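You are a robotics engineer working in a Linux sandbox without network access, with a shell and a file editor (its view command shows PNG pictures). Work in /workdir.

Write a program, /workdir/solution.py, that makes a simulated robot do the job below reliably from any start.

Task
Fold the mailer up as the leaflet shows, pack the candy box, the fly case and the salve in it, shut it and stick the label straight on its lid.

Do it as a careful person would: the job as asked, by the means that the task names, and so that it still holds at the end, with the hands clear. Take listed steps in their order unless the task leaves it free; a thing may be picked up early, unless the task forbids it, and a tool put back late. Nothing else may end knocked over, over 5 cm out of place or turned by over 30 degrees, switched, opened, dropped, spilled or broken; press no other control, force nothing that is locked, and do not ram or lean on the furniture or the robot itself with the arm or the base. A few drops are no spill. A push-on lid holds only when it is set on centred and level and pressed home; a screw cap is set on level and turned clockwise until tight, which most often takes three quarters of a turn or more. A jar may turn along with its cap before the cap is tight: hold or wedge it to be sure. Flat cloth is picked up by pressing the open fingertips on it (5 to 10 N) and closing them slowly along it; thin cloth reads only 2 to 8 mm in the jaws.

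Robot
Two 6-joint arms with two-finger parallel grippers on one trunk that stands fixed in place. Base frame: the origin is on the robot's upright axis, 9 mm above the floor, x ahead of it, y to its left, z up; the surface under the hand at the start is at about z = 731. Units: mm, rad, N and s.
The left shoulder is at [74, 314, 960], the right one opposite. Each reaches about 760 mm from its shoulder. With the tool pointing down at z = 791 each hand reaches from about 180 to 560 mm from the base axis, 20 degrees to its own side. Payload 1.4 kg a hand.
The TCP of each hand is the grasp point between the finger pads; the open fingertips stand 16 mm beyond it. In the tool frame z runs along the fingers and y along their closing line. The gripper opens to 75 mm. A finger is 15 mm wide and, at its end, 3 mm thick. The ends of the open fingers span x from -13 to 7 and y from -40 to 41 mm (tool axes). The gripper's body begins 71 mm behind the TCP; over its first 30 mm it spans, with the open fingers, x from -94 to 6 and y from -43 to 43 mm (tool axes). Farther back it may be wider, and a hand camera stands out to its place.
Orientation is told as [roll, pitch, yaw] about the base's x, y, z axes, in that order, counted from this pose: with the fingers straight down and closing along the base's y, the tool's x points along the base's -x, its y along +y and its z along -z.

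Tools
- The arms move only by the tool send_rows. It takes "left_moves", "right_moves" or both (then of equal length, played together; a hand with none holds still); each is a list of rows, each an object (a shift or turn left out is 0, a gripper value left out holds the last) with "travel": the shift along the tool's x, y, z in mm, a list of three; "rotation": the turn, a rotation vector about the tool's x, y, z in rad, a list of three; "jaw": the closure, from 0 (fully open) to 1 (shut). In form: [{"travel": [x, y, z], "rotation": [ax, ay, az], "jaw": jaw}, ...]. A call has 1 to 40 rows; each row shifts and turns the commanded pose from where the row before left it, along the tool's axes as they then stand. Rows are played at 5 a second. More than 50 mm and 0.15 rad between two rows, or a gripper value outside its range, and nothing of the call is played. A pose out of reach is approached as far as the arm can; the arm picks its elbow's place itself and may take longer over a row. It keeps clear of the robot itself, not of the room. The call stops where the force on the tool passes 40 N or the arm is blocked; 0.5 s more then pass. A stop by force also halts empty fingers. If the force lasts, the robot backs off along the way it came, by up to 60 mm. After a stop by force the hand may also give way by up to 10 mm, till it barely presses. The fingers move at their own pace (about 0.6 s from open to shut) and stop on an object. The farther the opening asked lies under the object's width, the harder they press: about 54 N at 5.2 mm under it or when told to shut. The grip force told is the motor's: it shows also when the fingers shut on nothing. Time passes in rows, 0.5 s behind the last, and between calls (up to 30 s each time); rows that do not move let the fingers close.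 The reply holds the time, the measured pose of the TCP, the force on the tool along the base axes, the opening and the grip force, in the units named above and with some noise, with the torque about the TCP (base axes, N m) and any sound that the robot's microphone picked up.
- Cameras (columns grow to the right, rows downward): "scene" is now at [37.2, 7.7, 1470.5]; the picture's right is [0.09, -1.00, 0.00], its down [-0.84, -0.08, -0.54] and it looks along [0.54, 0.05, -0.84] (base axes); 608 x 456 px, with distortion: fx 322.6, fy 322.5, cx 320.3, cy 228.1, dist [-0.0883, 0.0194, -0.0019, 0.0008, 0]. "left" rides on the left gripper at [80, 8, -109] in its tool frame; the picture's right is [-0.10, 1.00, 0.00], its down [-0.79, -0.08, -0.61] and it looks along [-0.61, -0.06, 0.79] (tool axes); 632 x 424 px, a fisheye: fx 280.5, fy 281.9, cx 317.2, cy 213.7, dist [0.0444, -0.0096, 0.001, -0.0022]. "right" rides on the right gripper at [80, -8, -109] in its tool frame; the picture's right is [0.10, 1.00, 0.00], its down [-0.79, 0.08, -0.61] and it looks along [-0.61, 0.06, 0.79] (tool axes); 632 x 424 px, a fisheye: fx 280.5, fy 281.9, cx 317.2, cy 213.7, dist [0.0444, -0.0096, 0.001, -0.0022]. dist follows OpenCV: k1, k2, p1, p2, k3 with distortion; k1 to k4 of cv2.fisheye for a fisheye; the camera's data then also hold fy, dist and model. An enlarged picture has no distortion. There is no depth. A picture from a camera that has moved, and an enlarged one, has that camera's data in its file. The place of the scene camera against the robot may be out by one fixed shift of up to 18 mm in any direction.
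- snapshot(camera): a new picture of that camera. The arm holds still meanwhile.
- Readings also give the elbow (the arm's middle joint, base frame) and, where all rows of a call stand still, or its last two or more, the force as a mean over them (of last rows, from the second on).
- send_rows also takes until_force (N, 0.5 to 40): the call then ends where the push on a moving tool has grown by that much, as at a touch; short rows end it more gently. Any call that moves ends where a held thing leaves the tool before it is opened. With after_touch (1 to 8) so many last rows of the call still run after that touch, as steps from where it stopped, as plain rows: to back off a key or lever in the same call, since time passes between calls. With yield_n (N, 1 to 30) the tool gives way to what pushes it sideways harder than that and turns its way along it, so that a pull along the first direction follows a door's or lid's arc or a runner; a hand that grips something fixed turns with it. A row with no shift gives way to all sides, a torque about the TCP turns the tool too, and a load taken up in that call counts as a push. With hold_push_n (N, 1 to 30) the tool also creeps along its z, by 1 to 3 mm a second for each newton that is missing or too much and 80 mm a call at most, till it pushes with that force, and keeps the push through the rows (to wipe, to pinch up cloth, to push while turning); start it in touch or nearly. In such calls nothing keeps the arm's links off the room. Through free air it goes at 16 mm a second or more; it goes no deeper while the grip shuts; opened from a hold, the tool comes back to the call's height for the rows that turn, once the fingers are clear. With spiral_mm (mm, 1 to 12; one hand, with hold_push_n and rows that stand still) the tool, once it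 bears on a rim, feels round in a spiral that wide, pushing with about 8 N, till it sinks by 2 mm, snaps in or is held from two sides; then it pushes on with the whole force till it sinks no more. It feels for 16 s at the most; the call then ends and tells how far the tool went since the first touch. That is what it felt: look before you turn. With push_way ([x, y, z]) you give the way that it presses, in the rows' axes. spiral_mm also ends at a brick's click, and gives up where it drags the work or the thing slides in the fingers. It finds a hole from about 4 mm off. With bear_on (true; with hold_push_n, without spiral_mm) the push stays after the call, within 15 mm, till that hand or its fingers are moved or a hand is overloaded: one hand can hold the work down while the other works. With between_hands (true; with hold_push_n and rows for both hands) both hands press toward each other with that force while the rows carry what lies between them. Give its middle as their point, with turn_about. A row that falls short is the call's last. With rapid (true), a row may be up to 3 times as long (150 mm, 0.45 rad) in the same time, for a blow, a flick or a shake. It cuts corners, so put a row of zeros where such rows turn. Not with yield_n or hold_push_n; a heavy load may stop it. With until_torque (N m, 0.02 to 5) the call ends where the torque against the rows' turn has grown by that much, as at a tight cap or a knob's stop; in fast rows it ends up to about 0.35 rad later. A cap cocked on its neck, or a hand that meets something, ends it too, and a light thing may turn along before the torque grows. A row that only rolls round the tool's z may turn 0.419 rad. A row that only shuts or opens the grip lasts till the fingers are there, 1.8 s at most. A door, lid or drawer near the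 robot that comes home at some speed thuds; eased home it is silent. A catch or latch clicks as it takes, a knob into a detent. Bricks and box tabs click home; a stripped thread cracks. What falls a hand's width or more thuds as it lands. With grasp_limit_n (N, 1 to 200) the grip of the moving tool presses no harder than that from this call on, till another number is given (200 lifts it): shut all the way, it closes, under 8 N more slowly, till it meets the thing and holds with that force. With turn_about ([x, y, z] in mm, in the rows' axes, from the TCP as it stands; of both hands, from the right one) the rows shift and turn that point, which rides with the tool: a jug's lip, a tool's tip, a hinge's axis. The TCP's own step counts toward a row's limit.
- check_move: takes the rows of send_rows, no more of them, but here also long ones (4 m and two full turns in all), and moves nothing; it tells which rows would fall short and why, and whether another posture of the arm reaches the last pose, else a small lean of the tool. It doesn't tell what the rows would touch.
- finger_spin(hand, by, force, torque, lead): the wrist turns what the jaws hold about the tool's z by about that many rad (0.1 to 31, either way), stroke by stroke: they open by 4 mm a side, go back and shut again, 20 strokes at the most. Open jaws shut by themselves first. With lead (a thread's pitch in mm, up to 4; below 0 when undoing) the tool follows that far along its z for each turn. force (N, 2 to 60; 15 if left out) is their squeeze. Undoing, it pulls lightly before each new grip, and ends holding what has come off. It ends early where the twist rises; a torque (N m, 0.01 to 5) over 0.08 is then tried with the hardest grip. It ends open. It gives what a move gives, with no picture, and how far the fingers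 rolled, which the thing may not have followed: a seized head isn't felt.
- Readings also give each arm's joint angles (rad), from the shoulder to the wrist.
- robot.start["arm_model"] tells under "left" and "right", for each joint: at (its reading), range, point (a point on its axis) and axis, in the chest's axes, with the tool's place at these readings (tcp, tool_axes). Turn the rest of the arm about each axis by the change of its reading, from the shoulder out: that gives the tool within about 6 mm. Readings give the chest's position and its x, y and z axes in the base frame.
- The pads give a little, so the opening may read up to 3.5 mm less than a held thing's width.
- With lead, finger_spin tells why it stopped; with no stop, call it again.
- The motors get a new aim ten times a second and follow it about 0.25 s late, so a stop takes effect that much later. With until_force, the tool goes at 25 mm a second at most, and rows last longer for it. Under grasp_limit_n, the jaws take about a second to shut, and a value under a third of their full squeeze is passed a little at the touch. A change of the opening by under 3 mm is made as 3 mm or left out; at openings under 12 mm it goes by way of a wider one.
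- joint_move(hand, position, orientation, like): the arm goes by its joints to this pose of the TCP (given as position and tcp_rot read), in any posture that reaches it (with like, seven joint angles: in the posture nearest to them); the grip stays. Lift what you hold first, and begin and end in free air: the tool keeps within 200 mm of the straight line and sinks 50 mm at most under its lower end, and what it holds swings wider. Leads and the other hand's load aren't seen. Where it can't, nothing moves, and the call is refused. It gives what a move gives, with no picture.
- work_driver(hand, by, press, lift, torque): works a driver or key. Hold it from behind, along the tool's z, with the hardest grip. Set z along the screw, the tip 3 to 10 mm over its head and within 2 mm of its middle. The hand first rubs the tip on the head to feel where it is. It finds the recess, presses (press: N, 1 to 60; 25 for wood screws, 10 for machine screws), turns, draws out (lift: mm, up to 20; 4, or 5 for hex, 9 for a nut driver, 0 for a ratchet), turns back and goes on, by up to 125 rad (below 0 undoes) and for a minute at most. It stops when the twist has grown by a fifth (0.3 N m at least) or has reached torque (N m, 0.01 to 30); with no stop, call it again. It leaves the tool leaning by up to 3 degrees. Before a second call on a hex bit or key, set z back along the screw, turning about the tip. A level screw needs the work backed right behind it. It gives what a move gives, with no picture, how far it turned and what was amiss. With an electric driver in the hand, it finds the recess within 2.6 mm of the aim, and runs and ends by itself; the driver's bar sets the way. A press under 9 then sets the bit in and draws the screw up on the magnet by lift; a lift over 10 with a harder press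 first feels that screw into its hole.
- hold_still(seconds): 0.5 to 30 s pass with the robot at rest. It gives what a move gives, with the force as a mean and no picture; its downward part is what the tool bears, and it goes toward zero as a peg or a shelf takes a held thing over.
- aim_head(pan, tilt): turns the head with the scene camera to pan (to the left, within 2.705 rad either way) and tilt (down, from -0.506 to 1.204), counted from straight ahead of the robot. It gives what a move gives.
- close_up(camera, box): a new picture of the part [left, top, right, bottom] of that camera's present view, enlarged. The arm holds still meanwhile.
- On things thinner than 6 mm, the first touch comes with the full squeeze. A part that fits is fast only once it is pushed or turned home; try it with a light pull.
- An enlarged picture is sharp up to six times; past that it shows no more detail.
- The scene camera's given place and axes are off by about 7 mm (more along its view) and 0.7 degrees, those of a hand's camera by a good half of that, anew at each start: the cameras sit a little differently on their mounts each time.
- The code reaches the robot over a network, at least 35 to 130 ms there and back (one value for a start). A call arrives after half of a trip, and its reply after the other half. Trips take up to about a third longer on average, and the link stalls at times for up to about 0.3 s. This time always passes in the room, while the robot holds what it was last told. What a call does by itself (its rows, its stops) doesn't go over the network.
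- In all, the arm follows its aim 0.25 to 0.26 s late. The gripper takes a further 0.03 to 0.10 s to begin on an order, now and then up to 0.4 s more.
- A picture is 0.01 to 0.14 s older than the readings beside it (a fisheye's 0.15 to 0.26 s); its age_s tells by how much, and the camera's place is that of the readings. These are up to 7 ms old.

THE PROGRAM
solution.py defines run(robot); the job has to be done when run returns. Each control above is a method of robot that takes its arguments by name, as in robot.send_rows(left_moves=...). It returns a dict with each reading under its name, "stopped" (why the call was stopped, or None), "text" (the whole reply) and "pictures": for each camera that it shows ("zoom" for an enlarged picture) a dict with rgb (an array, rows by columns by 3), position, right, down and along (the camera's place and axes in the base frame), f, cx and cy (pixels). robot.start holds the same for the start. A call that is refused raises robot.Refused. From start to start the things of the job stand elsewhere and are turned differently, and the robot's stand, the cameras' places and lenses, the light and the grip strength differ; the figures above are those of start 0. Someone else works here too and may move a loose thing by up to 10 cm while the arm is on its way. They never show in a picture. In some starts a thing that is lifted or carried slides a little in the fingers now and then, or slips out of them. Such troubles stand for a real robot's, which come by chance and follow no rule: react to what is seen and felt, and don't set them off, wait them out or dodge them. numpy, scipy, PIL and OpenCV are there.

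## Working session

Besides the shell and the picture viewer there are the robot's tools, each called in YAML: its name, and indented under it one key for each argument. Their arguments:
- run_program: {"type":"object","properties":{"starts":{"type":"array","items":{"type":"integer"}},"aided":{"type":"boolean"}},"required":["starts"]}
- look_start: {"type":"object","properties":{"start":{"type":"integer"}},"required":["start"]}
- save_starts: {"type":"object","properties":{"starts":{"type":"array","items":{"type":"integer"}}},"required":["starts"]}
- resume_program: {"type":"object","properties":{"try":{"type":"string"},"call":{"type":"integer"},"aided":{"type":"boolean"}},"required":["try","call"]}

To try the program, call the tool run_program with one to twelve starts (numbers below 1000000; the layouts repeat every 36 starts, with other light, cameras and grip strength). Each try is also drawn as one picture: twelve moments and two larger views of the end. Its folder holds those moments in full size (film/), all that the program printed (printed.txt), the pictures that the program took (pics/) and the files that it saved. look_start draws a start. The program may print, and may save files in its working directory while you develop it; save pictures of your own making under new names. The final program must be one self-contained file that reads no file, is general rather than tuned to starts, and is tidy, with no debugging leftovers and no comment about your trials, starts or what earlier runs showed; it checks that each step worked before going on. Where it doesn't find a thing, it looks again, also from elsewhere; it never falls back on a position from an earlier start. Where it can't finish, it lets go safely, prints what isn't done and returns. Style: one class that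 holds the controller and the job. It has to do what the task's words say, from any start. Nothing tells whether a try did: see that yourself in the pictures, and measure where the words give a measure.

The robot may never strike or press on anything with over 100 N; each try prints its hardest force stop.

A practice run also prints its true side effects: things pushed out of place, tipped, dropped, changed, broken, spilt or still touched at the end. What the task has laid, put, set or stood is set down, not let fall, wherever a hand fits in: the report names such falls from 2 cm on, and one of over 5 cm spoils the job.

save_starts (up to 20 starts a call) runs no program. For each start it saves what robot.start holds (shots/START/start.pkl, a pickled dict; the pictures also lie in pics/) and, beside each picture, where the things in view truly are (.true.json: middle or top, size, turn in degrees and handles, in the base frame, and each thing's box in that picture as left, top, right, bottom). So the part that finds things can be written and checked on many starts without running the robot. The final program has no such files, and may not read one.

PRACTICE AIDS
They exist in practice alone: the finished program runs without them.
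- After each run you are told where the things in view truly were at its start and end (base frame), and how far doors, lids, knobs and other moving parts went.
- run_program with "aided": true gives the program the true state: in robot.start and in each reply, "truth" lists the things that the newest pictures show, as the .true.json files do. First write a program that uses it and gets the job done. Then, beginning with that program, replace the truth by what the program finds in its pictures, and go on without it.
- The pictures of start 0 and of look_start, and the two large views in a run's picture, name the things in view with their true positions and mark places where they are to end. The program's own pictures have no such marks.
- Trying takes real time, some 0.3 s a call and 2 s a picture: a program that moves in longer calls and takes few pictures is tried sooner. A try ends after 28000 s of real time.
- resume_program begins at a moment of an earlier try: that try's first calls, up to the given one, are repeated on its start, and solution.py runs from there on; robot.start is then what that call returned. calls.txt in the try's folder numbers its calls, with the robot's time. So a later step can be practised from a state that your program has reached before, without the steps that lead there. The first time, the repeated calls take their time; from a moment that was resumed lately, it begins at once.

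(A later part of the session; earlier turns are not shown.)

```bash
cd /workdir && ls && wc -l base.py card.py vis.py track.py things.py c1.py c2.py c3.py c4.py && cat c1.py
```

```text
a.png
all.py
an1.py
an2.py
an3.py
an4.py
an5.py
b.png
base.py
c1.py
c2.py
c3.py
c4.py
cal_all.pkl
card.py
ctl.py
data29.pkl
dev.py
dry.py
e.py
e1.py
ev.py
geo.py
job.py
last.sh
lay.pkl
lg.sh
m0.png
m1.png
m2.png
mk.py
mkdata.py
mont.py
o1.txt
o2.txt
off.py
old
pics
rect.py
runs
sh.py
shots
solution.py
start0
sub.py
summ.py
t.py
t2.py
things.py
top.py
tr.py
track.py
tt.py
vis.py
  191 base.py
   39 card.py
   97 vis.py
  157 track.py
   75 things.py
  309 c1.py
  170 c2.py
  272 c3.py
  381 c4.py
 1691 total
FRICTION_LAG = np.array([4.5, 13, 9, 10, 8, 8]) / 1000
STIFFNESS = np.array([80, 80, 80, 10, 10, 10.0])
ELBOW_UP = np.array([0, 0.8, 1.4, 0.9, 1.5, 0])
ERROR_SPREAD = np.array([[20, 20, 20, .02, .02, .03], [.01, .02, .02, .04, .04, .08], [0, .001, .002, .006, .006, 0],
                         [0, 0, 0, .004, .004, .002], [4, 4, 4, .01, .01, .01]])
SIDE = {"left": 1, "right": -1}
OTHER = {"left": "right", "right": "left"}
PARK = {h: frame([240, SIDE[h] * 400, 1000], DOWN) for h in HANDS}
UP = np.array([0, 0, 1.0])
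END = (0, 0, TIP)
FLAT_END = (0, -3, TIP)
CORNER = (7, 0, TIP)
FAR_TIP = (7, 22, TIP)
FINGERTIPS = [[6.5, -39.3, TIP], [6.5, 39.3, TIP]]
# Views of the flat blank for a hand's camera: tilt and place.
VIEWS = [((0, 0, 0), (-50, 30, 170)), ((-35, 20, 10), (-60, 100, 130)), ((-10, 42, 0), (-60, 150, 125)),
         ((15, 35, 25), (-130, 80, 125)), ((20, 0, 30), (-160, 0, 125)), ((45, 10, 5), (-60, -20, 125)),
         ((60, -8, -8), (-10, 130, 125)), ((90, 28, 0), (-30, 170, 125)), ((90, 10, 30), (-110, 60, 125)),
         ((130, 25, 15), (-20, 90, 140))]
MIDDLE = (38.6, 0, 0)
# Small panels, on which a fingertip has the best hold of the flat blank.
SPOTS = np.array([(x, s * y, 0) for x, y in ((-78, 112), (0, 128), (78, 112), (165, 105)) for s in (1, -1)])
SLIDE_TILTS = [(50, 25, 12), (10, 22, 8), (10, 10, 0), (-30, 10, 0)]
CLAMP_TILT = (0, 0, 50)
DAB_TILT = (90, 45, 5)
SHUT = {"lid": 90, "tuck": 90}
LABEL_PLACE = (0, -20, 60)
GRIP = frame([-4, 0, 3], turn([0, 1, 0], -10) @ DOWN) @ frame([-7, 0, -TIP])
# The roll of a side: the outer and the inner wall's angles, how far up the finger bears, the opening, the lean.
ROLL = [(60, 35, 38, 54, 15), (80, 45, 38, 54, 15), (92, 55, 40, 54, 15), (92, 80, 43, 54, 15), (92, 100, 45, 54, 15),
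        (92, 120, 46, 48, 10), (91, 135, 46, 40, 5), (90, 150, 46, 30, 0)]
# What each part of the work asks of the mailer's place: the room that card and hands take up round it (as balls),
# the least x and y for the arms' reach, and the best heading.
FOR_BLANK = (np.vstack([np.c_[RIM[::6], np.zeros(len(RIM[::6]))],
                        [(67, 269, 82, 20), (57, 301, 146, 20), (144, 215, 235, 13), (125, 268, 255, 13), (85, 160, 55, 20),
                         (-125, -190, 80, 25), (49, -155, 53, 20), (181, -181, 59, 13), (249, -211, 89, 13), (97, -216, 114, 13),
                         (-46, 270, 106, 20), (-216, 166, 74, 20)]]), (440, -20), 0)
FOR_RIGHT = (np.vstack([string((-110, -150, 10), (70, -190, 10), 25, 3),
                        [(0, -110, 0, 25), (55, 95, 0, 0), (65, 130, 120, 0), (16, 150, 111, 20), (101, -64, 103, 13),
                         (136, -123, 237, 36), (-195, 100, 100, 20)]]), (435, 40), 8)
FOR_EARS = (np.vstack([string((-40, -225, 10), (40, -215, 10), 20, 2), [(40, -268, 82, 20), (-160, -215, 90, 20)], FOR_RIGHT[0][:6]]), (420, 0), 8)
FOR_LEFT = (np.array([(102, 217, 194, 13), (65, 303, 149, 20), (63, 275, 128, 20), (80, 130, 110, 10), (-60, -115, 95, 15),
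                      (55, 95, 0, 0), (55, -95, 0, 0), (-55, -95, 0, 0), (55, -130, 90, 0), (-195, -100, 100, 20)]), (425, -20), 4)
# The things to pack: the width across the grip, and where each is to lie in the mailer.
GOODS = {"candy box": (48, (12, -26, 1.5)), "salve": (49, (12, 43, 1.5)), "fly case": (36, (10, 0, 18.5))}


def lean(yaw=0.0, left=0.0, ahead=0.0):
    """Tool axes: fingers down, turned by yaw, then swung to point to the left and ahead (degrees)."""
    return turn([1, 0, 0], left) @ turn([0, 1, 0], -ahead) @ turn(UP, yaw) @ DOWN


def heading(T):
    return float(np.degrees(np.arctan2(T[1, 0], T[0, 0])))


def steps(a, b, step=15):
    return np.linspace(a, b, 2 + int(abs(b - a) / step))[1:]


def polar(hinge, angle, r, off=0.0):
    """(outward, up) of a point r along a flap at this angle, off behind its inner face."""
    c, s = np.cos(np.radians(angle)), np.sin(np.radians(angle))
    return hinge + r * c + off * s, 1.5 + r * s - off * c


def rolled(outer, angle, r, off=0.0):
    """A point r along a side's inner wall that stands at this angle on the raised outer wall, off behind it."""
    return np.array([0, *np.add(polar(93.3, outer, 62), polar(0, angle, r, off))]) - (0, 0, 3)


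def row(start, end):
    step = inv(start) @ end
    return {"travel": step[:3, 3].tolist(), "rotation": rotvec(step).tolist()}


def drawn_back(pose, distance):
    """The tool's frame, moved off half upward and half along the fingers."""
    return frame(distance * unit(UP - pose[:3, 2])) @ pose


class Packer:
    """Leads the two soft arms and does the job with them. A step that cannot be done raises RuntimeError."""

    def __init__(self, robot):
        self.robot = robot
        self.state = robot.start
        self.arm = {h: arm_model(robot.start, h) for h in HANDS}
        self.sent = {h: self.reading(h) for h in HANDS}
        self.lag = dict.fromkeys(HANDS, FRICTION_LAG)
        self.stay()
        self.adrift = True
        self.clicks = 0
        self.level = self.box = self.work = np.eye(4)
        self.scene = self.table = self.leaflet = self.feeder = None
        self.folds = dict.fromkeys(NAMES[1:], 0.0)
        self.locked = set()
        self.packing, self.packed = False, []

    # The arms

    def reading(self, hand):
        R = Rot.from_euler("xyz", self.state[hand + "_tcp_rot"]).as_matrix()
        return frame(self.state[hand + "_position"], R @ DOWN)

    def motors(self, hand):
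        return inverse(self.arm[hand], self.reading(hand), np.array(self.state[hand + "_joint angles"])[JOINTS])[0]

    def tool(self, hand):
        push = -np.array(self.state[hand + "_wrist_force"]) * self.push[hand].any()
        return true_tool(self.arm[hand], self.motors(hand), push)

    def opening(self, hand):
        return self.state[hand + "_gripper_width"]

    def solve(self, hand, goal, q, push=None):
        """Motor angles that bring the real tool to goal, and the miss in mm."""
        arm = self.arm[hand]
        for _ in range(4):
            before = q
            q, miss = inverse(arm, goal @ inv(true_tool(arm, q, push)) @ forward(arm, q)[0], q)
            if np.abs(q - before).max() < 0.02:
                break
        return q, miss

    def reaches(self, hand, path):
        """Whether the robot would take the hand through these frames without falling short."""
        q, aims = self.q[hand], [self.sent[hand]]
        for goal in path:
            q = self.solve(hand, goal, q)[0]
            aims.append(forward(self.arm[hand], q)[0])
        return "every row is in reach" in self.robot.check_move(**{hand + "_moves": list(map(row, aims, aims[1:]))})["text"]

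    def move(self, paths, speed=150, jaw=None, push=None, rest=0, **options):
        """Lead the hands along their lists of frames, together. push: the forces (N, work frame) to end each leg with."""
        paths = {h: p if isinstance(p, list) else [p] for h, p in paths.items()}
        jaw, push = jaw or {}, push or {}
        legs = max([len(p) for p in paths.values()] + [1])
        for h in [*jaw, *push]:
            paths.setdefault(h, [self.goal[h]] * legs)
        forces = {h: np.broadcast_to(push.get(h, (0, 0, 0)), (legs, 3)) @ self.work[:3, :3].T for h in paths}
        plan = {h: [] for h in paths}
        for leg in range(legs):
            gaps = [inv(self.goal[h]) @ path[leg] for h, path in paths.items()]
            count = 1 + int(max(max(np.linalg.norm(D[:3, 3]) / (speed / 5),
                                    np.linalg.norm(rotvec(D)) / min(0.13, speed / 400)) for D in gaps))
            for h, path in paths.items():
                first, force = self.goal[h], self.push[h]
                for t in np.arange(1, count + 1) / count:
                    self.goal[h] = between(first, path[leg], t)
                    self.push[h] = force + t * (forces[h][leg] - force)
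                    q = self.solve(h, self.goal[h], self.q[h], self.push[h])[0]
                    self.way[h] = np.clip(self.way[h] + (q - self.q[h]) / 0.003, -1, 1)
                    self.trim[h] *= np.exp(-np.abs(q - self.q[h]) / 0.05)
                    self.q[h] = q
                    plan[h].append(self.aim(h))
        self.play(plan, jaw, rest, **options)

    def aim(self, hand):
        """The pose to command so that the motors come to self.q, against friction and the wanted push."""
        arm, q = self.arm[hand], self.q[hand]
        give = forward(arm, q)[1][:3].T @ self.push[hand] / 1000 / STIFFNESS
        return forward(arm, np.clip(q + self.lag[hand] * self.way[hand] + self.trim[hand] + give, *arm["range"].T))[0]

    def play(self, plan, jaw, rest=0, **options):
        """Send the rows that lead through the planned poses; go on after a slip or a row that falls a little short."""
        count = len(next(iter(plan.values()))) + rest
        poses = [{h: plan[h][min(k, len(plan[h]) - 1)] if h in plan else self.sent[h] for h in HANDS} for k in range(count)]
        hands, breaks = list(plan), 0
        while poses:
            rows, trail = {h: [] for h in hands}, []
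            for index, aims in enumerate(poses):
                gaps = [inv(self.sent[h]) @ aims[h] for h in hands]
                parts = 1 + int(max(max(np.linalg.norm(D[:3, 3]) / 49, np.linalg.norm(rotvec(D)) / 0.148) for D in gaps))
                for left in range(parts, 0, -1):
                    before, self.sent = self.sent, {h: between(self.sent[h], aims[h], 1 / left) for h in HANDS}
                    trail.append((index, self.sent))
                    for h in hands:
                        rows[h].append(row(before[h], self.sent[h]))
            for h, opening in jaw.items():
                rows[h][0]["jaw"] = float(np.clip(1 - opening / 75, 0, 1))
            try:
                self.state = self.robot.send_rows(**{h + "_moves": r[:40] for h, r in rows.items()}, **options)
            except self.robot.Refused as refusal:
                self.state = {**self.state, "stopped": str(refusal), "text": ""}
            self.clicks += "heard: click" in self.state["text"]
            stop = self.state["stopped"] or ""
            why = stop or "".join(re.findall(r".*out of reach.*", self.state["text"]))
            played = min(int(re.search(r"row (\d+)|$", why).group(1) or 40), len(trail))
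            index, self.sent = trail[played - 1]
            if stop:
                self.sent = {h: self.reading(h) for h in HANDS}
            if why:
                self.adrift, hands, breaks = True, HANDS, breaks + 1
                short = int(re.search(r"short by (\d+)|$", why).group(1) or 99)
                if breaks > 40 or short > 30 and "left the tool" not in stop:
                    self.stay()
                    raise RuntimeError("a move was cut short: " + why)
            poses = poses[index + (not stop):]

    def stay(self):
        """Drop what was planned, and go on from where the arms are."""
        self.q = {h: self.motors(h) for h in HANDS}
        self.goal = {h: true_tool(self.arm[h], self.q[h]) for h in HANDS}
        self.way, self.trim, self.push = ({h: np.zeros(n) for h in HANDS} for n in (6, 6, 3))

    def settle(self, hand):
        """Take out what friction has left between the goal and the tool, in free air."""
        for _ in range(4):
            if np.linalg.norm(self.tool(hand)[:3, 3] - self.goal[hand][:3, 3]) < 1.2:
                return
            gap = self.q[hand] - self.motors(hand)
            back = (gap * self.way[hand] < 0) & (np.abs(gap) > 0.0015)
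            self.trim[hand] = np.where(back, 0, self.trim[hand] + 0.8 * gap)
            self.way[hand] = np.where(back, 0.8 * np.sign(gap), self.way[hand])
            self.play({hand: [self.aim(hand)]}, {})

    def anchor(self):
        """A stop leaves the commanded poses unknown; in free air, a move by the joints fixes them again."""
        for h in HANDS if self.adrift else ():
            pose = self.aim(h)
            angles = Rot.from_matrix(pose[:3, :3] @ DOWN).as_euler("xyz")
            self.state = self.robot.joint_move(hand=h, position=pose[:3, 3].tolist(), orientation=angles.tolist(),
                                               like=self.state[h + "_joint angles"])
            self.sent[h] = pose
        self.adrift = False

    def wait(self, seconds):
        self.state = self.robot.hold_still(seconds=seconds)
        self.clicks += "heard: click" in self.state["text"]

    def let_go(self):
        self.move({}, jaw={h: min(self.opening(h) + 15, 75) for h in HANDS}, grasp_limit_n=200)

    def withdraw(self, *hands):
        """Take the hands up from the work and out of the head's view."""
        away = [h for h in hands or HANDS if not np.allclose(self.goal[h], PARK[h], atol=0.01)]
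        rise = {h: max(self.box[2, 3] + 120 - self.goal[h][2, 3], 20) for h in away}
        if away:
            self.move({h: [frame(10 * UP) @ self.goal[h], drawn_back(self.goal[h], rise[h]), PARK[h]] for h in away}, 220)

    def pose(self, hand, point, tilt=(0, 0, 0), tip=END):
        """The tool's frame with its point tip at a point of the work frame; tilt is yaw, inward and ahead.

        All three are written for the left hand and mirrored for the right."""
        s = SIDE[hand]
        return (self.work @ frame(np.multiply(point, [1, s, 1]), lean(-s * tilt[0], -s * tilt[1], tilt[2]))
                @ frame(np.multiply(tip, [-1, -s, -1])))

    def tip(self, hand, tip=END):
        mirror = [1, SIDE[hand], 1]
        return put(inv(self.work) @ self.tool(hand), np.multiply(tip, mirror)) * mirror

    def go(self, hand, points, tilt=(0, 0, 0), tip=END, speed=120, push=(0, 0, 0), jaw=None, rest=0, **options):
        points = np.atleast_2d(points)
        poses = [self.pose(hand, p, t, tip) for p, t in zip(points, np.broadcast_to(tilt, points.shape))]
        self.move({hand: poses}, speed, None if jaw is None else {hand: jaw},
                  {hand: np.multiply(push, [1, SIDE[hand], 1])}, rest, **options)

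    def come(self, hand, points, tilt=(0, 0, 0), tip=END, jaw=0):
        """Come in fast to the first point, and more slowly through the others."""
        self.go(hand, points[0], tilt, tip, 220, jaw=jaw)
        self.go(hand, points[1:], tilt, tip)

    def press(self, hand, x, y, tilt, force=20):
        """Pin the card to the table with the fingertips."""
        above = (x, y, 0) + 110 * unit(UP - lean(0, -tilt[1], tilt[2])[:, 2])
        self.come(hand, [above, (x, y, 30), (x, y, 15)], tilt)
        self.go(hand, [(x, y, z) for z in (5, 1.5, 1.5, 1.5)], tilt, speed=25, push=np.outer([0, 4, force / 2, force], -UP))

    def hold(self, hand, force=17):
        self.press(hand, -8, 33, (0, 17, 22), force)

    def sweep(self, hand, place, angles, tilt, force=0.0, speed=70, rest=0):
        """Lead the fingertips through place(angle) at tilt(angle), pushing along their way."""
        ahead = np.sign(angles[-1] - angles[0])
        pushes = [force * unit(place(a + ahead) - place(a)) for a in angles]
        self.go(hand, [place(a) for a in angles], [tilt(a) for a in angles], END, speed, pushes, rest=rest)

    def give(self, hand, way):
        """How many mm a newton pushes the tool back along this way of the work frame."""
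        lever = forward(self.arm[hand], self.q[hand])[1][:3].T @ self.work[:3, :3] @ np.multiply(way, [1, SIDE[hand], 1])
        return float(np.sum(lever**2 / STIFFNESS)) / 1000

    def rub(self, tracks, tilts):
        """Set the fingertips on something that lies on the table, and draw it along their tracks of points."""
        def poses(k, *heights):
            return {h: [self.pose(h, track[k] + z * UP, tilts[h]) for z in heights] for h, track in tracks.items()}
        forces, last = dict.fromkeys(tracks, 3.0), len(next(iter(tracks.values()))) - 1
        self.move(poses(0, 110, 14), 200, dict.fromkeys(tracks, 0))
        self.move(poses(0, 0), 25, push=dict.fromkeys(tracks, -3 * UP))
        for k in [*range(1, last + 1), last]:
            ways = {h: unit(track[k] - track[k - 1] + 1e-6) for h, track in tracks.items()}
            self.move(poses(k, 0), 60, push={h: forces[h] * ways[h] * [1, SIDE[h], 1] - 3 * UP for h in tracks})
            for h, track in tracks.items():
                forces[h] = np.clip(forces[h] + (track[k] - self.tip(h)) @ ways[h] / self.give(h, ways[h]), 0, 7)
        self.move(poses(last, 4, 60), 150)

    def bend(self, hand, place, angles, tilt, force=3.0, most=9.0, way=None):
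        """Lead the fingertips through place(angle) step by step, pushing as hard as it takes to keep up."""
        least = 0.7 * force
        for angle in angles:
            along = unit(way(angle) if way else place(angle + 1) - place(angle))
            for _ in range(4):
                self.go(hand, place(angle), tilt(angle), END, 70, force * along)
                lag, before = (place(angle) - self.tip(hand)) @ along, force
                force = np.clip(force + 0.8 * lag / self.give(hand, along), least, most)
                if lag < (3 if angle == angles[-1] else 5) or before == most:
                    break
```

```bash
cd /workdir && cat c2.py
```

```text
    # Seeing

    def look(self, point, radius):
        """An enlarged picture of the head's camera round a point; pic["T"] maps the world into it."""
        P = put(self.scene["T"], point)
        u, v = project(self.scene, P)
        half = max(radius * self.scene["f"] / P[2], 38)
        height, width = self.scene["rgb"].shape[:2]
        box = np.clip([u - half * 4 / 3, v - half, u + half * 4 / 3, v + half], 0, [width, height] * 2)
        pic = dict(self.robot.close_up(camera="scene", box=[int(b) for b in box])["pictures"]["zoom"])
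        pic["T"] = inv(self.level @ camera_frame(pic))
        return pic

    def overview(self):
        self.scene = dict(self.robot.snapshot(camera="scene")["pictures"]["scene"])
        self.scene["T"] = inv(self.level @ camera_frame(self.scene))
        return self.scene

    def find_blank(self):
        """Find the flat blank. As it lies level, it also tells how the head's camera really sits."""
        self.move({h: [frame([240, self.goal[h][1, 3], 1000], DOWN), PARK[h]] for h in HANDS}, 220)
        self.anchor()
        for pan, tilt in ((0.08, 1.05), (0.3, 0.9), (-0.2, 0.9)):
            self.state = self.robot.aim_head(pan=pan, tilt=tilt)
            T = self.overview()["T"]
            rough = inv(T) @ match_outline(self.scene, T @ frame([420, 0, 741]), range(0, 360, 5), 300)
            pic = self.look(put(rough, [50, 0, 0]), 240)
            T, good, _ = fit_outline(pic, pic["T"] @ rough)
            if good > 100:
                box = inv(pic["T"]) @ T
                self.box = frame(box[:3, 3], turn(UP, heading(box)))
                self.level = self.box @ inv(box)
                self.scene["T"] = self.scene["T"] @ inv(self.level)
                return
        raise RuntimeError("the flat mailer is not to be seen")

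    def find_room(self):
        self.table = find_table(self.overview(), put(self.box, MIDDLE))
        self.leaflet = find_leaflet(self.scene, self.table)

    def survey(self, expected):
        """Measure where the mailer is and how its panels stand; expected holds the folds that should have changed."""
        spreads = {name: max(abs(angle - self.folds[name]) + 30, 45) for name, angle in expected.items()}
        flat = {name: 0.0 for name, angle in self.folds.items() if abs(angle) < 8}
        spreads = np.array([0] + [spreads.get(name, 0.5 if name in self.locked else 2 if name in flat else 20) for name in NAMES[1:]])
        # The step may also have changed nothing, but that takes more evidence.
        guesses = {(0, *{**self.folds, **flat, **change}.values(), 0, 0): doubt for change, doubt in (({}, 8), (expected, 0))}
        # While the back wall is low, the lid's weight may tip the base up.
        tips = {0} | {a for a in (self.folds["back"], expected.get("back", 0)) if 8 < a < 33}
        for shift, swing in ((40, 12), (150, 50)):
            pic = self.look(put(self.box, (25, 0, 50)), shift + (90 if "right top" in self.locked else 145))
            fits = [(doubt, *fit_shape(pic, pic["T"] @ self.box @ across(51.5, -tip), np.array(guess), spreads, shift, swing))
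                    for tip in tips for guess, doubt in guesses.items()]
            shape, found = max(fits, key=lambda fit: fit[1] - fit[0])[2:]
            if found > 0.7:
                self.box = self.work = self.box @ frame([*shape[-2:], 0], turn(UP, shape[0]))
                self.folds = dict(zip(NAMES[1:], shape[1:-2]))
                return
        raise RuntimeError("the mailer is not to be seen as it should be")

    def calibrate(self, hand):
        """Find the arm's errors from views of the flat blank through the hand's own camera."""
        arm, views, pics, lags = self.arm[hand], [], [], []
        self.work = frame(put(self.box, MIDDLE))
        for tilt, place in VIEWS:
            goal = self.pose(hand, place, tilt, (0, 0, 0))
            back = unit((arm["point"][0] - goal[:3, 3]) * [1, 1, 0])
            goals = (frame(nearer * back) @ goal for nearer in (0, 40, -40, 80, -80, 120, -120, 160, -160))
            goal = next((g for g in goals if self.room(hand, g) > 15 and self.reaches(hand, [g])), None)
            if goal is None:
                continue
            with suppress(RuntimeError):
                self.move({hand: goal}, 220, rest=1)
            if self.adrift:
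                self.withdraw()
                self.anchor()
                continue
            lags.append(self.lag[hand] + (self.q[hand] - self.motors(hand)) * self.way[hand])
            pic = dict(self.robot.snapshot(camera=hand)["pictures"][hand])
            pic["mount"] = inv(self.reading(hand)) @ camera_frame(pic)
            pics.append(pic)
            T, good, found = fit_outline(pic, match_outline(pic, inv(camera_frame(pic)) @ self.box, range(-9, 10, 3), 60))
            if good > 70 and good > 0.85 * found:
                views.append((self.motors(hand), self.box @ inv(T)))
        self.withdraw()
        if len(views) < 5:
            return False
        self.lag[hand] = np.median(lags, 0)
        mount = between(pics[0]["mount"], pics[-1]["mount"], 0.5)
        tips = find_fingertips(pics, put(inv(mount), FINGERTIPS))

        def miss(x):
            e = x.reshape(5, 6) * ERROR_SPREAD
            K = mount @ small(e[4])
            out = [x * 0.6, (project(pics[0], put(inv(K), FINGERTIPS)) - tips).ravel() * 1.5]
            for q, C in views:
                E = K @ inv(C) @ true_tool(arm, q, error=e)
                out += [E[:3, 3], rotvec(E) * 200]
            return np.concatenate(out)
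        fit = least_squares(miss, np.zeros(30), loss="soft_l1", f_scale=1.5, max_nfev=25)
        arm["error"] = fit.x.reshape(5, 6) * ERROR_SPREAD
        arm["mount"] = mount @ small(arm["error"][4])
        self.goal[hand] = true_tool(arm, self.q[hand])
        before = self.box
        self.survey({})
        moved = np.linalg.norm(put(inv(before) @ self.box, RIM) - RIM, axis=1).max()
        self.note(hand, 'cal', len(views), fit.fun[30:34], '%.2f' % fit.fun[34:].std(), '%.1f' % moved)
        return fit.fun[34:].std() < 2 and moved < 4

    def recentre(self):
        """Shift the world, which the head's camera has set, to where the two arms have it."""
        point = self.box[:3, 3]
        shift = frame(point - np.mean([put(small(arm["error"][0]), point) for arm in self.arm.values()], 0))
        self.note('recentre', shift[:3, 3], self.truth.get('mailer', {}).get('centre', point) - point)
        self.level, self.box = shift @ self.level, shift @ self.box
        self.W = shift @ self.__dict__.get('W', shift)
        for h in HANDS:
            self.arm[h]["error"][0, :3] += shift[:3, 3]
            self.goal[h] = shift @ self.goal[h]

    def hand_view(self, hand):
        pic = dict(self.robot.snapshot(camera=hand)["pictures"][hand])
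        pic["T"] = inv(self.tool(hand) @ self.arm[hand]["mount"])
        return pic

    def patch_near(self, pic, name, point, half, lift=0.0, slack=14):
        return find_patch(pic, name, frame([*point[:2], self.box[2, 3] + PATCHES[name][1] + lift]), (half, half), slack)

    def find(self, name):
        """Where a thing lies on the table: as the head sees it, or else as a hand does from above its side of the table."""
        hand = "right" if name == "label" else "left"
        middle = put(inv(self.table), self.leaflet[:3, 3])[1] + (-430 if name == "label" else 70)
        area = self.table @ frame([200, middle, PATCHES[name][1]]), (260, 260 if name == "label" else 400)
        rough = find_patch(self.overview(), name, *area, 20)
        found = None if rough is None else self.patch_near(self.look(rough[:3, 3], 80), name, rough[:3, 3], 80)
        for x, y in ((230, 400), (330, 500), (380, 280), (330, 100)):
            if found is not None:
                break
            self.move({hand: frame([x, SIDE[hand] * y, 1000], DOWN)}, 220, {hand: 75}, rest=1)
            found = find_patch(self.hand_view(hand), name, *area)
        if found is None:
            raise RuntimeError(f"the {name} is not to be seen")
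        return found

    def obstacles(self):
        """The blocks that the arms keep clear of: each one's frame, half sizes and height."""
        blocks = [(frame([0, 0, 875]), (160, 450), 0)] + [(frame(arm["point"][0] * [1, 1, 0]), (50, 50), 1060) for arm in self.arm.values()]
        if self.leaflet is not None:
            blocks += [(self.leaflet @ frame([65, 210, 0]), (65 - top / 5, 210), top + 60) for top in (0, 60, 120, 190)]
        if self.feeder is not None:
            blocks += [(self.feeder @ frame([34, 0, 0]), (72, 60), 3)]
        if self.packing:
            blocks += [(self.box, (55, 95), 60), (self.box @ frame([54, 0, 0]), (4, 130), 160), (self.box @ frame([54, 0, 0]), (4, 80), 212)]
        return blocks

    def clearance(self, balls, robot=True):
        gaps = []
        for T, halves, top in self.obstacles()[0 if robot else 3:]:
            P = put(inv(T), balls[..., :3])
            P[..., :2] = np.abs(P[..., :2])
            beyond = P - (*halves, top)
            gaps.append(np.linalg.norm(np.maximum(beyond, 0), axis=-1) + np.minimum(beyond.max(-1), 0) - balls[..., 3])
        return np.min(gaps, (0, -1))

    def room(self, hand, pose):
        """By how many mm the arm, fingertips aside, clears the obstacles at this pose; below zero where it does not reach."""
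        q, miss = self.solve(hand, pose, ELBOW_UP)
        balls = arm_balls(self.arm[hand], q)
        return -50 - miss if miss > 1 else self.clearance(balls[np.linalg.norm(balls[:, :3] - pose[:3, 3], axis=1) > 35])
```

```bash
cd /workdir && cat c3.py
```

```text
    # Folding the body

    def achieve(self, panel, least, expected, step, *arguments, tries=3):
        """Repeat a step, with a fresh look after each go, until a panel stands at this angle at least."""
        while self.angle(panel) < least:
            if not tries:
                raise RuntimeError(f"the mailer's {panel} stays at {self.angle(panel):.0f} degrees")
            tries -= 1
            self.attempt(expected, step, *arguments)

    def attempt(self, expected, step, *arguments):
        """Do a step, clear the hands and see what has come of it; expected holds the folds that it is to change."""
        self.work = self.box
        try:
            step(*arguments)
        except RuntimeError:
            self.let_go()
        self.withdraw()
        self.anchor()
        self.survey(expected)

    def angle(self, panel):
        """A panel's fold; for an inner wall, the sum of the two folds above the outer wall."""
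        return self.folds[panel] + (self.folds[panel.replace("inner", "top")] if "inner" in panel else 0)

    def on_inner(self, hand, r, off=0.0):
        outer = self.folds[hand + " outer"]
        return rolled(outer, outer + self.angle(hand + " inner"), r, off)

    def raise_inner(self, hand):
        """Lift a side's flat inner wall by rubbing up along its edge, then fold it over so that it stays upright."""
        hinge, length = 151.3, 62.2
        if self.folds["back"] > 50:
            self.hold(OTHER[hand])
        else:
            self.press(OTHER[hand], 0, 0, (60, 40, 5))
        self.go(hand, (-25, 220, 120), speed=220, jaw=0)
        if self.angle(hand + " inner") < 20:
            edge, angles = hinge + length, [10, 22, 36, 50]
            self.go(hand, [(-25, edge + 5, 25), (-25, edge + 4.5, 6)], tip=FLAT_END, speed=80)
            self.go(hand, (-25, edge + 3.5, -0.5), tip=FLAT_END, speed=20, push=(0, 0, -1))
            self.go(hand, (-25, edge, -0.5), tip=FLAT_END, speed=6, push=(0, -7, 0))
            self.go(hand, [(-25, *polar(hinge, a, length, 2)) for a in angles], tip=FLAT_END, speed=50, rest=8,
                    push=[(0, *np.subtract(polar(0, a, -6.5, -min(2.5, a / 6)), (0, 1.5))) for a in angles])
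            self.go(hand, [(-25, *polar(hinge, 50, length + d, 2)) for d in (0, 20)], tip=FLAT_END, speed=60)
        angles = steps(70, 130)
        path = [(hinge + length + 8, 25), (hinge + length + 5, 5)]
        path += [(y, max(z - 16, 5)) for y, z in (polar(hinge, a, length, 3) for a in (20, 35, 50, 65))]
        path += [polar(hinge, a, length - 13, 3) for a in angles]
        push = [(0, 0, 0)] * 3 + [(0, -1.25, 0)] * 3 + [2.5 * turn([1, 0, 0], a)[:, 2] for a in angles]
        self.go(hand, [(-10, y, z) for y, z in path], (0, 0, 24), FLAT_END, 70, push, rest=17)
        self.go(hand, (-25, 190, 100), (0, 0, 24))

    def crease_wall(self, end):
        """Pin the front (-1) or back (1) wall and tip the base up by the raised inner wall, to start that crease."""
        grip = self.on_inner("left", 34) + (-17, -2, 0)
        pin, leans, most = ((80, 40, 5), (-8, -15, -22, -29), 55) if end < 0 else ((90, 40, 10), (50, 43, 36, 29), 48)

        def place(a):
            return put(across(51.5 * end, -a), grip)

        def tilt(a):
            return 0, 0, first - end * a

        def ease(ahead):
            poses = self.pose("left", grip, (0, 0, ahead)), self.pose("left", place(most) + (25 * end, 0, 0), (0, 0, ahead - end * most))
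            return min(20, *(self.room("left", pose) for pose in poses))
        first = max(leans, key=ease)
        self.note('first', first, round(ease(first)))
        self.press("right", 72 * end, 0, pin)
        self.come("left", [grip + (-10, 20, 90), grip], tilt(0), jaw=55)
        self.go("left", grip, tilt(0), jaw=0, rest=3)
        self.sweep("left", place, steps(0, most, 8), tilt, 4, 60, 15)
        self.go("left", place(0.45 * most), tilt(0.45 * most), speed=60)
        self.go("right", [(72 * end, 0, 4), (55 * end, 10, 70)], pin, speed=60)
        self.go("left", [grip + 10 * UP, grip], [tilt(8), tilt(0)], speed=60)
        self.go("left", grip, tilt(0), jaw=50, rest=1)

    def bend_front(self):
        """Fold the front wall far over, so that it springs back to upright."""
        def wall(a):
            (x1, z1), (x2, z2), t = polar(51.5, a, 57.5, 8), polar(51.5, a, 44, 5), np.clip((a - 55) / 25, 0, 1)
            return (1 - t) * np.array([-x1, 62, max(z1 - 12, 9)]) + t * np.array([-x2, 62, z2])

        def way(a):
            return turn([0, 1, 0], max(a, 55))[:, 2]
        tilt = (90, 25, 15)
        self.press("left", 28, 0, (25, 25, 8))
        self.come("right", [(-115, 90, 100), (-120, 62, 30), (-118, 62, 9)], tilt)
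        self.bend("right", wall, steps(20, 80), lambda a: tilt, way=way)
        self.bend("right", wall, steps(80, 152), lambda a: tilt, 5, 12, way)
        self.wait(8)
        self.go("right", [wall(a) for a in steps(150, 60)] + [(-95, 62, 100)], tilt)

    @staticmethod
    def behind_lid(a, x=228, y=55):
        return put(across(51.5, a), (x, y, -np.interp(a, [20, 120], [22, 6])))

    @staticmethod
    def lid_tilt(a):
        return 0, 45, np.interp(a, [20, 60, 140], [32, 28, 0])

    def reach_behind_lid(self, hand):
        a = max(self.folds["back"] - 10, 15)
        place = self.behind_lid(a)
        self.come(hand, [(min(place[0], 60), 170, place[2] + 70), place + (0, 45, 40), place + (0, 45, 0), place], self.lid_tilt(a))
        return a

    def leave_lid(self, hand, a, down_to):
        self.sweep(hand, self.behind_lid, steps(a, down_to), self.lid_tilt, speed=110)
        self.go(hand, self.behind_lid(down_to) + (0, 110, 30), self.lid_tilt(down_to))

    def lift_back(self):
        """Fold the back wall up, with the lid for a lever."""
        self.press("left", 0, 20, (5, 8, 26))
        self.bend("right", self.behind_lid, steps(self.reach_behind_lid("right"), 81), self.lid_tilt, 1.5, 4)
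        self.wait(3)
        self.leave_lid("right", 81, 36)

    def bend_back(self):
        """Fold the back wall far over; the last of it by a push on the wall itself, which spares the lid's crease."""
        grip, tilt, xs = self.on_inner("left", 34) + (-15, 0, 0), (0, 30, 5), np.array([190, 160, 130, 112, 100])
        self.come("left", [grip + (-25, 25, 90), grip], (0, 15, 20), jaw=50)
        self.go("left", grip, (0, 15, 20), jaw=0, rest=3)
        self.bend("right", self.behind_lid, steps(self.reach_behind_lid("right"), 136), self.lid_tilt, 1.5, 3)
        self.go("right", [self.behind_lid(134, x, 50) for x in xs], tilt, speed=50, push=np.outer(-320 / (xs - 51.5), UP))
        self.bend("right", lambda a: self.behind_lid(a, 100, 50), [141, 149], lambda a: tilt, 7, 12, lambda a: (-0.3, 0, -1))
        self.wait(8)
        self.go("right", [self.behind_lid(134, x, 50) for x in (100, 130, 170, 228)], tilt, speed=80)
        self.leave_lid("right", 134, 78)
        self.go("left", grip, (0, 15, 20), jaw=50, rest=1)

    def fold_ear(self, hand, end):
        """Sweep the front (-1) or back (1) ear in, and far enough beyond for it to stay."""
        def arc(e):
            c, s = np.cos(np.radians(e)), np.sin(np.radians(e))
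            return np.array([end * (53 - 37 * s + 5 * c), 90 + 37 * c + 10 * s, np.interp(e, [20, 70], [11, 20])])

        def tilt(e):
            if end > 0:
                return 120, np.interp(e, [0, 90], [35, 25]), np.interp(e, [0, 90], [27, 22])
            return np.interp(e, [50, 120], [128, 90]), np.interp(e, [50, 120], [27, 32]), np.interp(e, [50, 110], [20, 3])
        wall = "back" if end > 0 else "front"
        out = max(-0.8 * self.folds[f"{hand} {wall} ear"], 0) + max(0.5 * (84 - self.folds[wall]), 0)
        way_in = [(20, 170, 120), (72 + out, 160, 75), (82 + out, 128, 11)] if end > 0 else [(-95 - out, 160, 110), (-75 - out, 128, 11)]
        self.hold(OTHER[hand])
        self.come(hand, way_in, np.add(tilt(0), (0, 0, 0.6 * out * (end > 0))))
        self.bend(hand, arc, [0, 20, 40, 60], tilt, 1, 5)
        self.bend(hand, arc, steps(60, 152, 24), tilt, 1.5, 5)
        self.wait(4)
        self.go(hand, [(6, 75, 24), (-2, 110, 30), (0, 125, 75)] if end > 0 else [(-6, 75, 24), (0, 75, 80), (0, 135, 95)], tilt(150))

    def nudge_walls(self, hand):
        """Push the front and back walls upright again, as folding the ears leans them outward."""
        self.press(OTHER[hand], -14, 33, (0, 17, 22), 14)
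        self.reach_behind_lid(hand)
        self.go(hand, [self.behind_lid(a, 236, 58) for a in (82, 93)], (0, 45, 24), speed=60, push=(-0.7, 0, 0), rest=3)
        self.leave_lid(hand, 93, 78)
        tilt = (90, 35, 20)
        self.go(hand, (-40, 160, 170), tilt)
        self.go(hand, [(-80, 80, 100), (-76, 72, 42)], tilt)
        self.go(hand, (-53, 72, 42), tilt, speed=40, push=(2, 0, 0), rest=3)
        self.go(hand, [(-72, 72, 42), (-80, 100, 130)], tilt)

    def pull_side(self, hand):
        """Pull the outer wall upright by the inner one and hold it there, so that it stays half up."""
        grip, outer = self.on_inner(hand, 38), self.folds[hand + " outer"]
        self.hold(OTHER[hand], 12)
        self.come(hand, [grip + (-30, 25, 90), grip], (0, 15, 20), jaw=50)
        self.go(hand, grip, (0, 15, 20), jaw=0, rest=3)
        self.bend(hand, lambda a: rolled(a, min(75 + a / 3, 90), 38), steps(outer, 94, 20), lambda a: (0, max(15 - a / 3, 0), 22), 3, 5)
        self.wait(4)
        self.go(hand, rolled(55, 80, 38), (0, 10, 22))
        self.go(hand, rolled(55, 80, 38), (0, 10, 22), jaw=30)
        self.go(hand, rolled(55, 80, 80), (0, 15, 25))

    def roll_side(self, hand):
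        """With the open jaws astride the side, roll its inner wall over the ears and squeeze the two walls together."""
        start = self.on_inner(hand, 40, 14)
        self.hold(OTHER[hand], 12)
        self.come(hand, [start + (0, 20, 55), start], (0, 15, 28), (0, -27, TIP), 54)
        for outer, inner, r, jaw, inward in ROLL:
            self.go(hand, rolled(outer, outer + inner, r, 4), (0, inward, 28), (0, -jaw / 2, TIP), 50, jaw=jaw)
        self.go(hand, (0, 89.5, 18), (0, 0, 28), speed=30, jaw=0, rest=12)
        self.go(hand, [(0, 85, 20), (0, 80, 45), (0, 90, 80), (0, 150, 110)], (0, 5, 28), speed=60, jaw=75)

    def crease_top(self, hand):
        """Push the arched side upright by its ridge and press the ridge flat, which starts its second crease."""
        def ridge(outer, r=63):
            return np.array([0, *polar(93.3, outer + 4, r)]) - 1.5 * UP
        outer = self.folds[hand + " outer"]
        self.hold(OTHER[hand], 12)
        self.come(hand, [ridge(outer - 5, 140), ridge(outer, 75)], (90, 35, 20))
        self.settle(hand)
        self.go(hand, ridge(outer), (90, 35, 20), speed=30, push=(0, -1, -1.5))
        self.go(hand, [ridge(a) for a in np.linspace(outer, 90, 4)[1:]], [(90, inward, 20) for inward in (32, 26, 20)],
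                speed=30, push=[(0, -2.5, -2), (0, -2.5, -3), (0, -3, -4)])
        self.go(hand, (0, 89, 60), (90, 15, 20), speed=30, push=(0, -2, -10))
        self.withdraw(OTHER[hand])
        self.go(hand, (0, 89, 60), (90, -5, 20), speed=30, push=(0, -2.5, -15), rest=35)
        self.go(hand, [(0, 89, 61), (0, 105, 75), (0, 150, 110)], (90, 5, 20), speed=50)

    def seat_tab(self, hand):
        """Roll the side shut again and stroke it down between the fingers, till its tab finds the slot."""
        tilt = (0, 0, 28)
        self.hold(OTHER[hand], 8)
        self.come(hand, [(-10, 105, 120), (0, 90, 66), (0, 92, 62), (0, 103, 57), (0, 102, 44)], (0, -3, 28), jaw=75)
        self.go(hand, [(0, 85, 47), (0, 70, 52), (0, 56, 53)], (0, 10, 28), speed=50, push=(0, -2, 0))
        for z, jaw, inward in ((49, 46, 10), (35, 46, 5), (25, 36, 0), (22, 22, 0)):
            self.go(hand, (0, 92, z), (0, inward, 28), (0, jaw / 2, TIP), 40, jaw=jaw)
        self.go(hand, (0, 90, 32), tilt, speed=30, jaw=14, rest=2)
        for _ in range(3):
            self.go(hand, (0, 90, 40), tilt, speed=30, jaw=14)
            self.go(hand, (0, 90, 40), tilt, jaw=10, rest=3)
            self.go(hand, (0, 90, 14), tilt, speed=20, push=(0, 0, -3), rest=3)
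            self.go(hand, (0, 90, 14), tilt, jaw=16, rest=3)
            self.go(hand, (0, 90, 40), tilt, speed=30)
            self.go(hand, (0, 90, 40), tilt, jaw=0, rest=5, grasp_limit_n=3)
            for force in (4, 8, 12, 16):
                if not self.clicks and self.tip(hand)[2] > 12:
                    self.go(hand, (0, 90, self.tip(hand)[2] - 4), tilt, speed=30, push=(0, 0, -force), rest=2)
            self.go(hand, (0, 90, self.tip(hand)[2]), tilt, speed=30, push=(0, 0, -1), rest=1)
            self.go(hand, (0, 90, self.tip(hand)[2]), tilt, jaw=15, rest=2, grasp_limit_n=200)
            if self.clicks:
                break
        self.go(hand, (0, 88, 30), tilt, jaw=50, rest=3)
        self.go(hand, [(0, 88, 80), (0, 120, 110)], tilt)

    def press_top(self, hand):
        """Press a rolled side home from above."""
        self.come(hand, [(0, 120, 120), (0, 89, 72)], (90, 0, 20))
        self.settle(hand)
        for force in (2, 6, 12):
            self.go(hand, (0, 89, 60), (90, 0, 20), speed=30, push=(0, 0, -force), rest=2)
        self.go(hand, [(0, 89, 65), (0, 89, 90)], (90, 0, 20))

    def fold_side(self, hand):
        outer, top, inner = (f"{hand} {wall}" for wall in ("outer", "top", "inner"))
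        self.achieve(inner, 50, {inner: 68}, self.raise_inner, hand)
        for end, ear in ((1, hand + " back ear"), (-1, hand + " front ear")):
            self.achieve(ear, 75, {ear: 90}, self.fold_ear, hand, end)
        if self.locked:
            self.place_box(FOR_RIGHT)
        else:
            self.attempt({}, self.nudge_walls, hand)
        self.achieve(outer, 35, {outer: 52, inner: 25}, self.pull_side, hand)
        self.clicks = 0
        self.achieve(inner, 80, {outer: 52, top: 32, inner: 74}, self.roll_side, hand)
        for _ in range(4):
            if self.folds[outer] < 80:
                self.attempt({outer: 52, top: 50, inner: 68}, self.crease_top, hand)
                self.clicks = 0
                self.attempt({outer: 90, top: 85, inner: 94}, self.seat_tab, hand)
            if self.folds[outer] > 80:
                self.attempt({outer: 90, top: 87, inner: 92}, self.press_top, hand)
                if self.clicks and self.folds[outer] > 80:
                    shut = ["front", "back", outer, top, inner, hand + " back ear", hand + " front ear"]
                    self.folds.update(dict.fromkeys(shut, 89.5))
                    self.locked.update(shut)
                    return
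        raise RuntimeError(f"the tab of the mailer's {hand} side does not click")

    def fold_walls(self):
        self.achieve("left inner", 50, {"left inner": 68}, self.raise_inner, "left")
        self.achieve("front", 15, {"front": 25}, self.crease_wall, -1)
        self.achieve("back", 13, {"back": 20}, self.crease_wall, 1)
        front, back = ({wall: 87, f"left {wall} ear": -10, f"right {wall} ear": -10} for wall in ("front", "back"))
        self.achieve("front", 60, front, self.bend_front)
        self.achieve("back", 30, {"back": 39}, self.lift_back)
        self.achieve("front", 82, front, self.bend_front)
        self.achieve("back", 83, back, self.bend_back)
```

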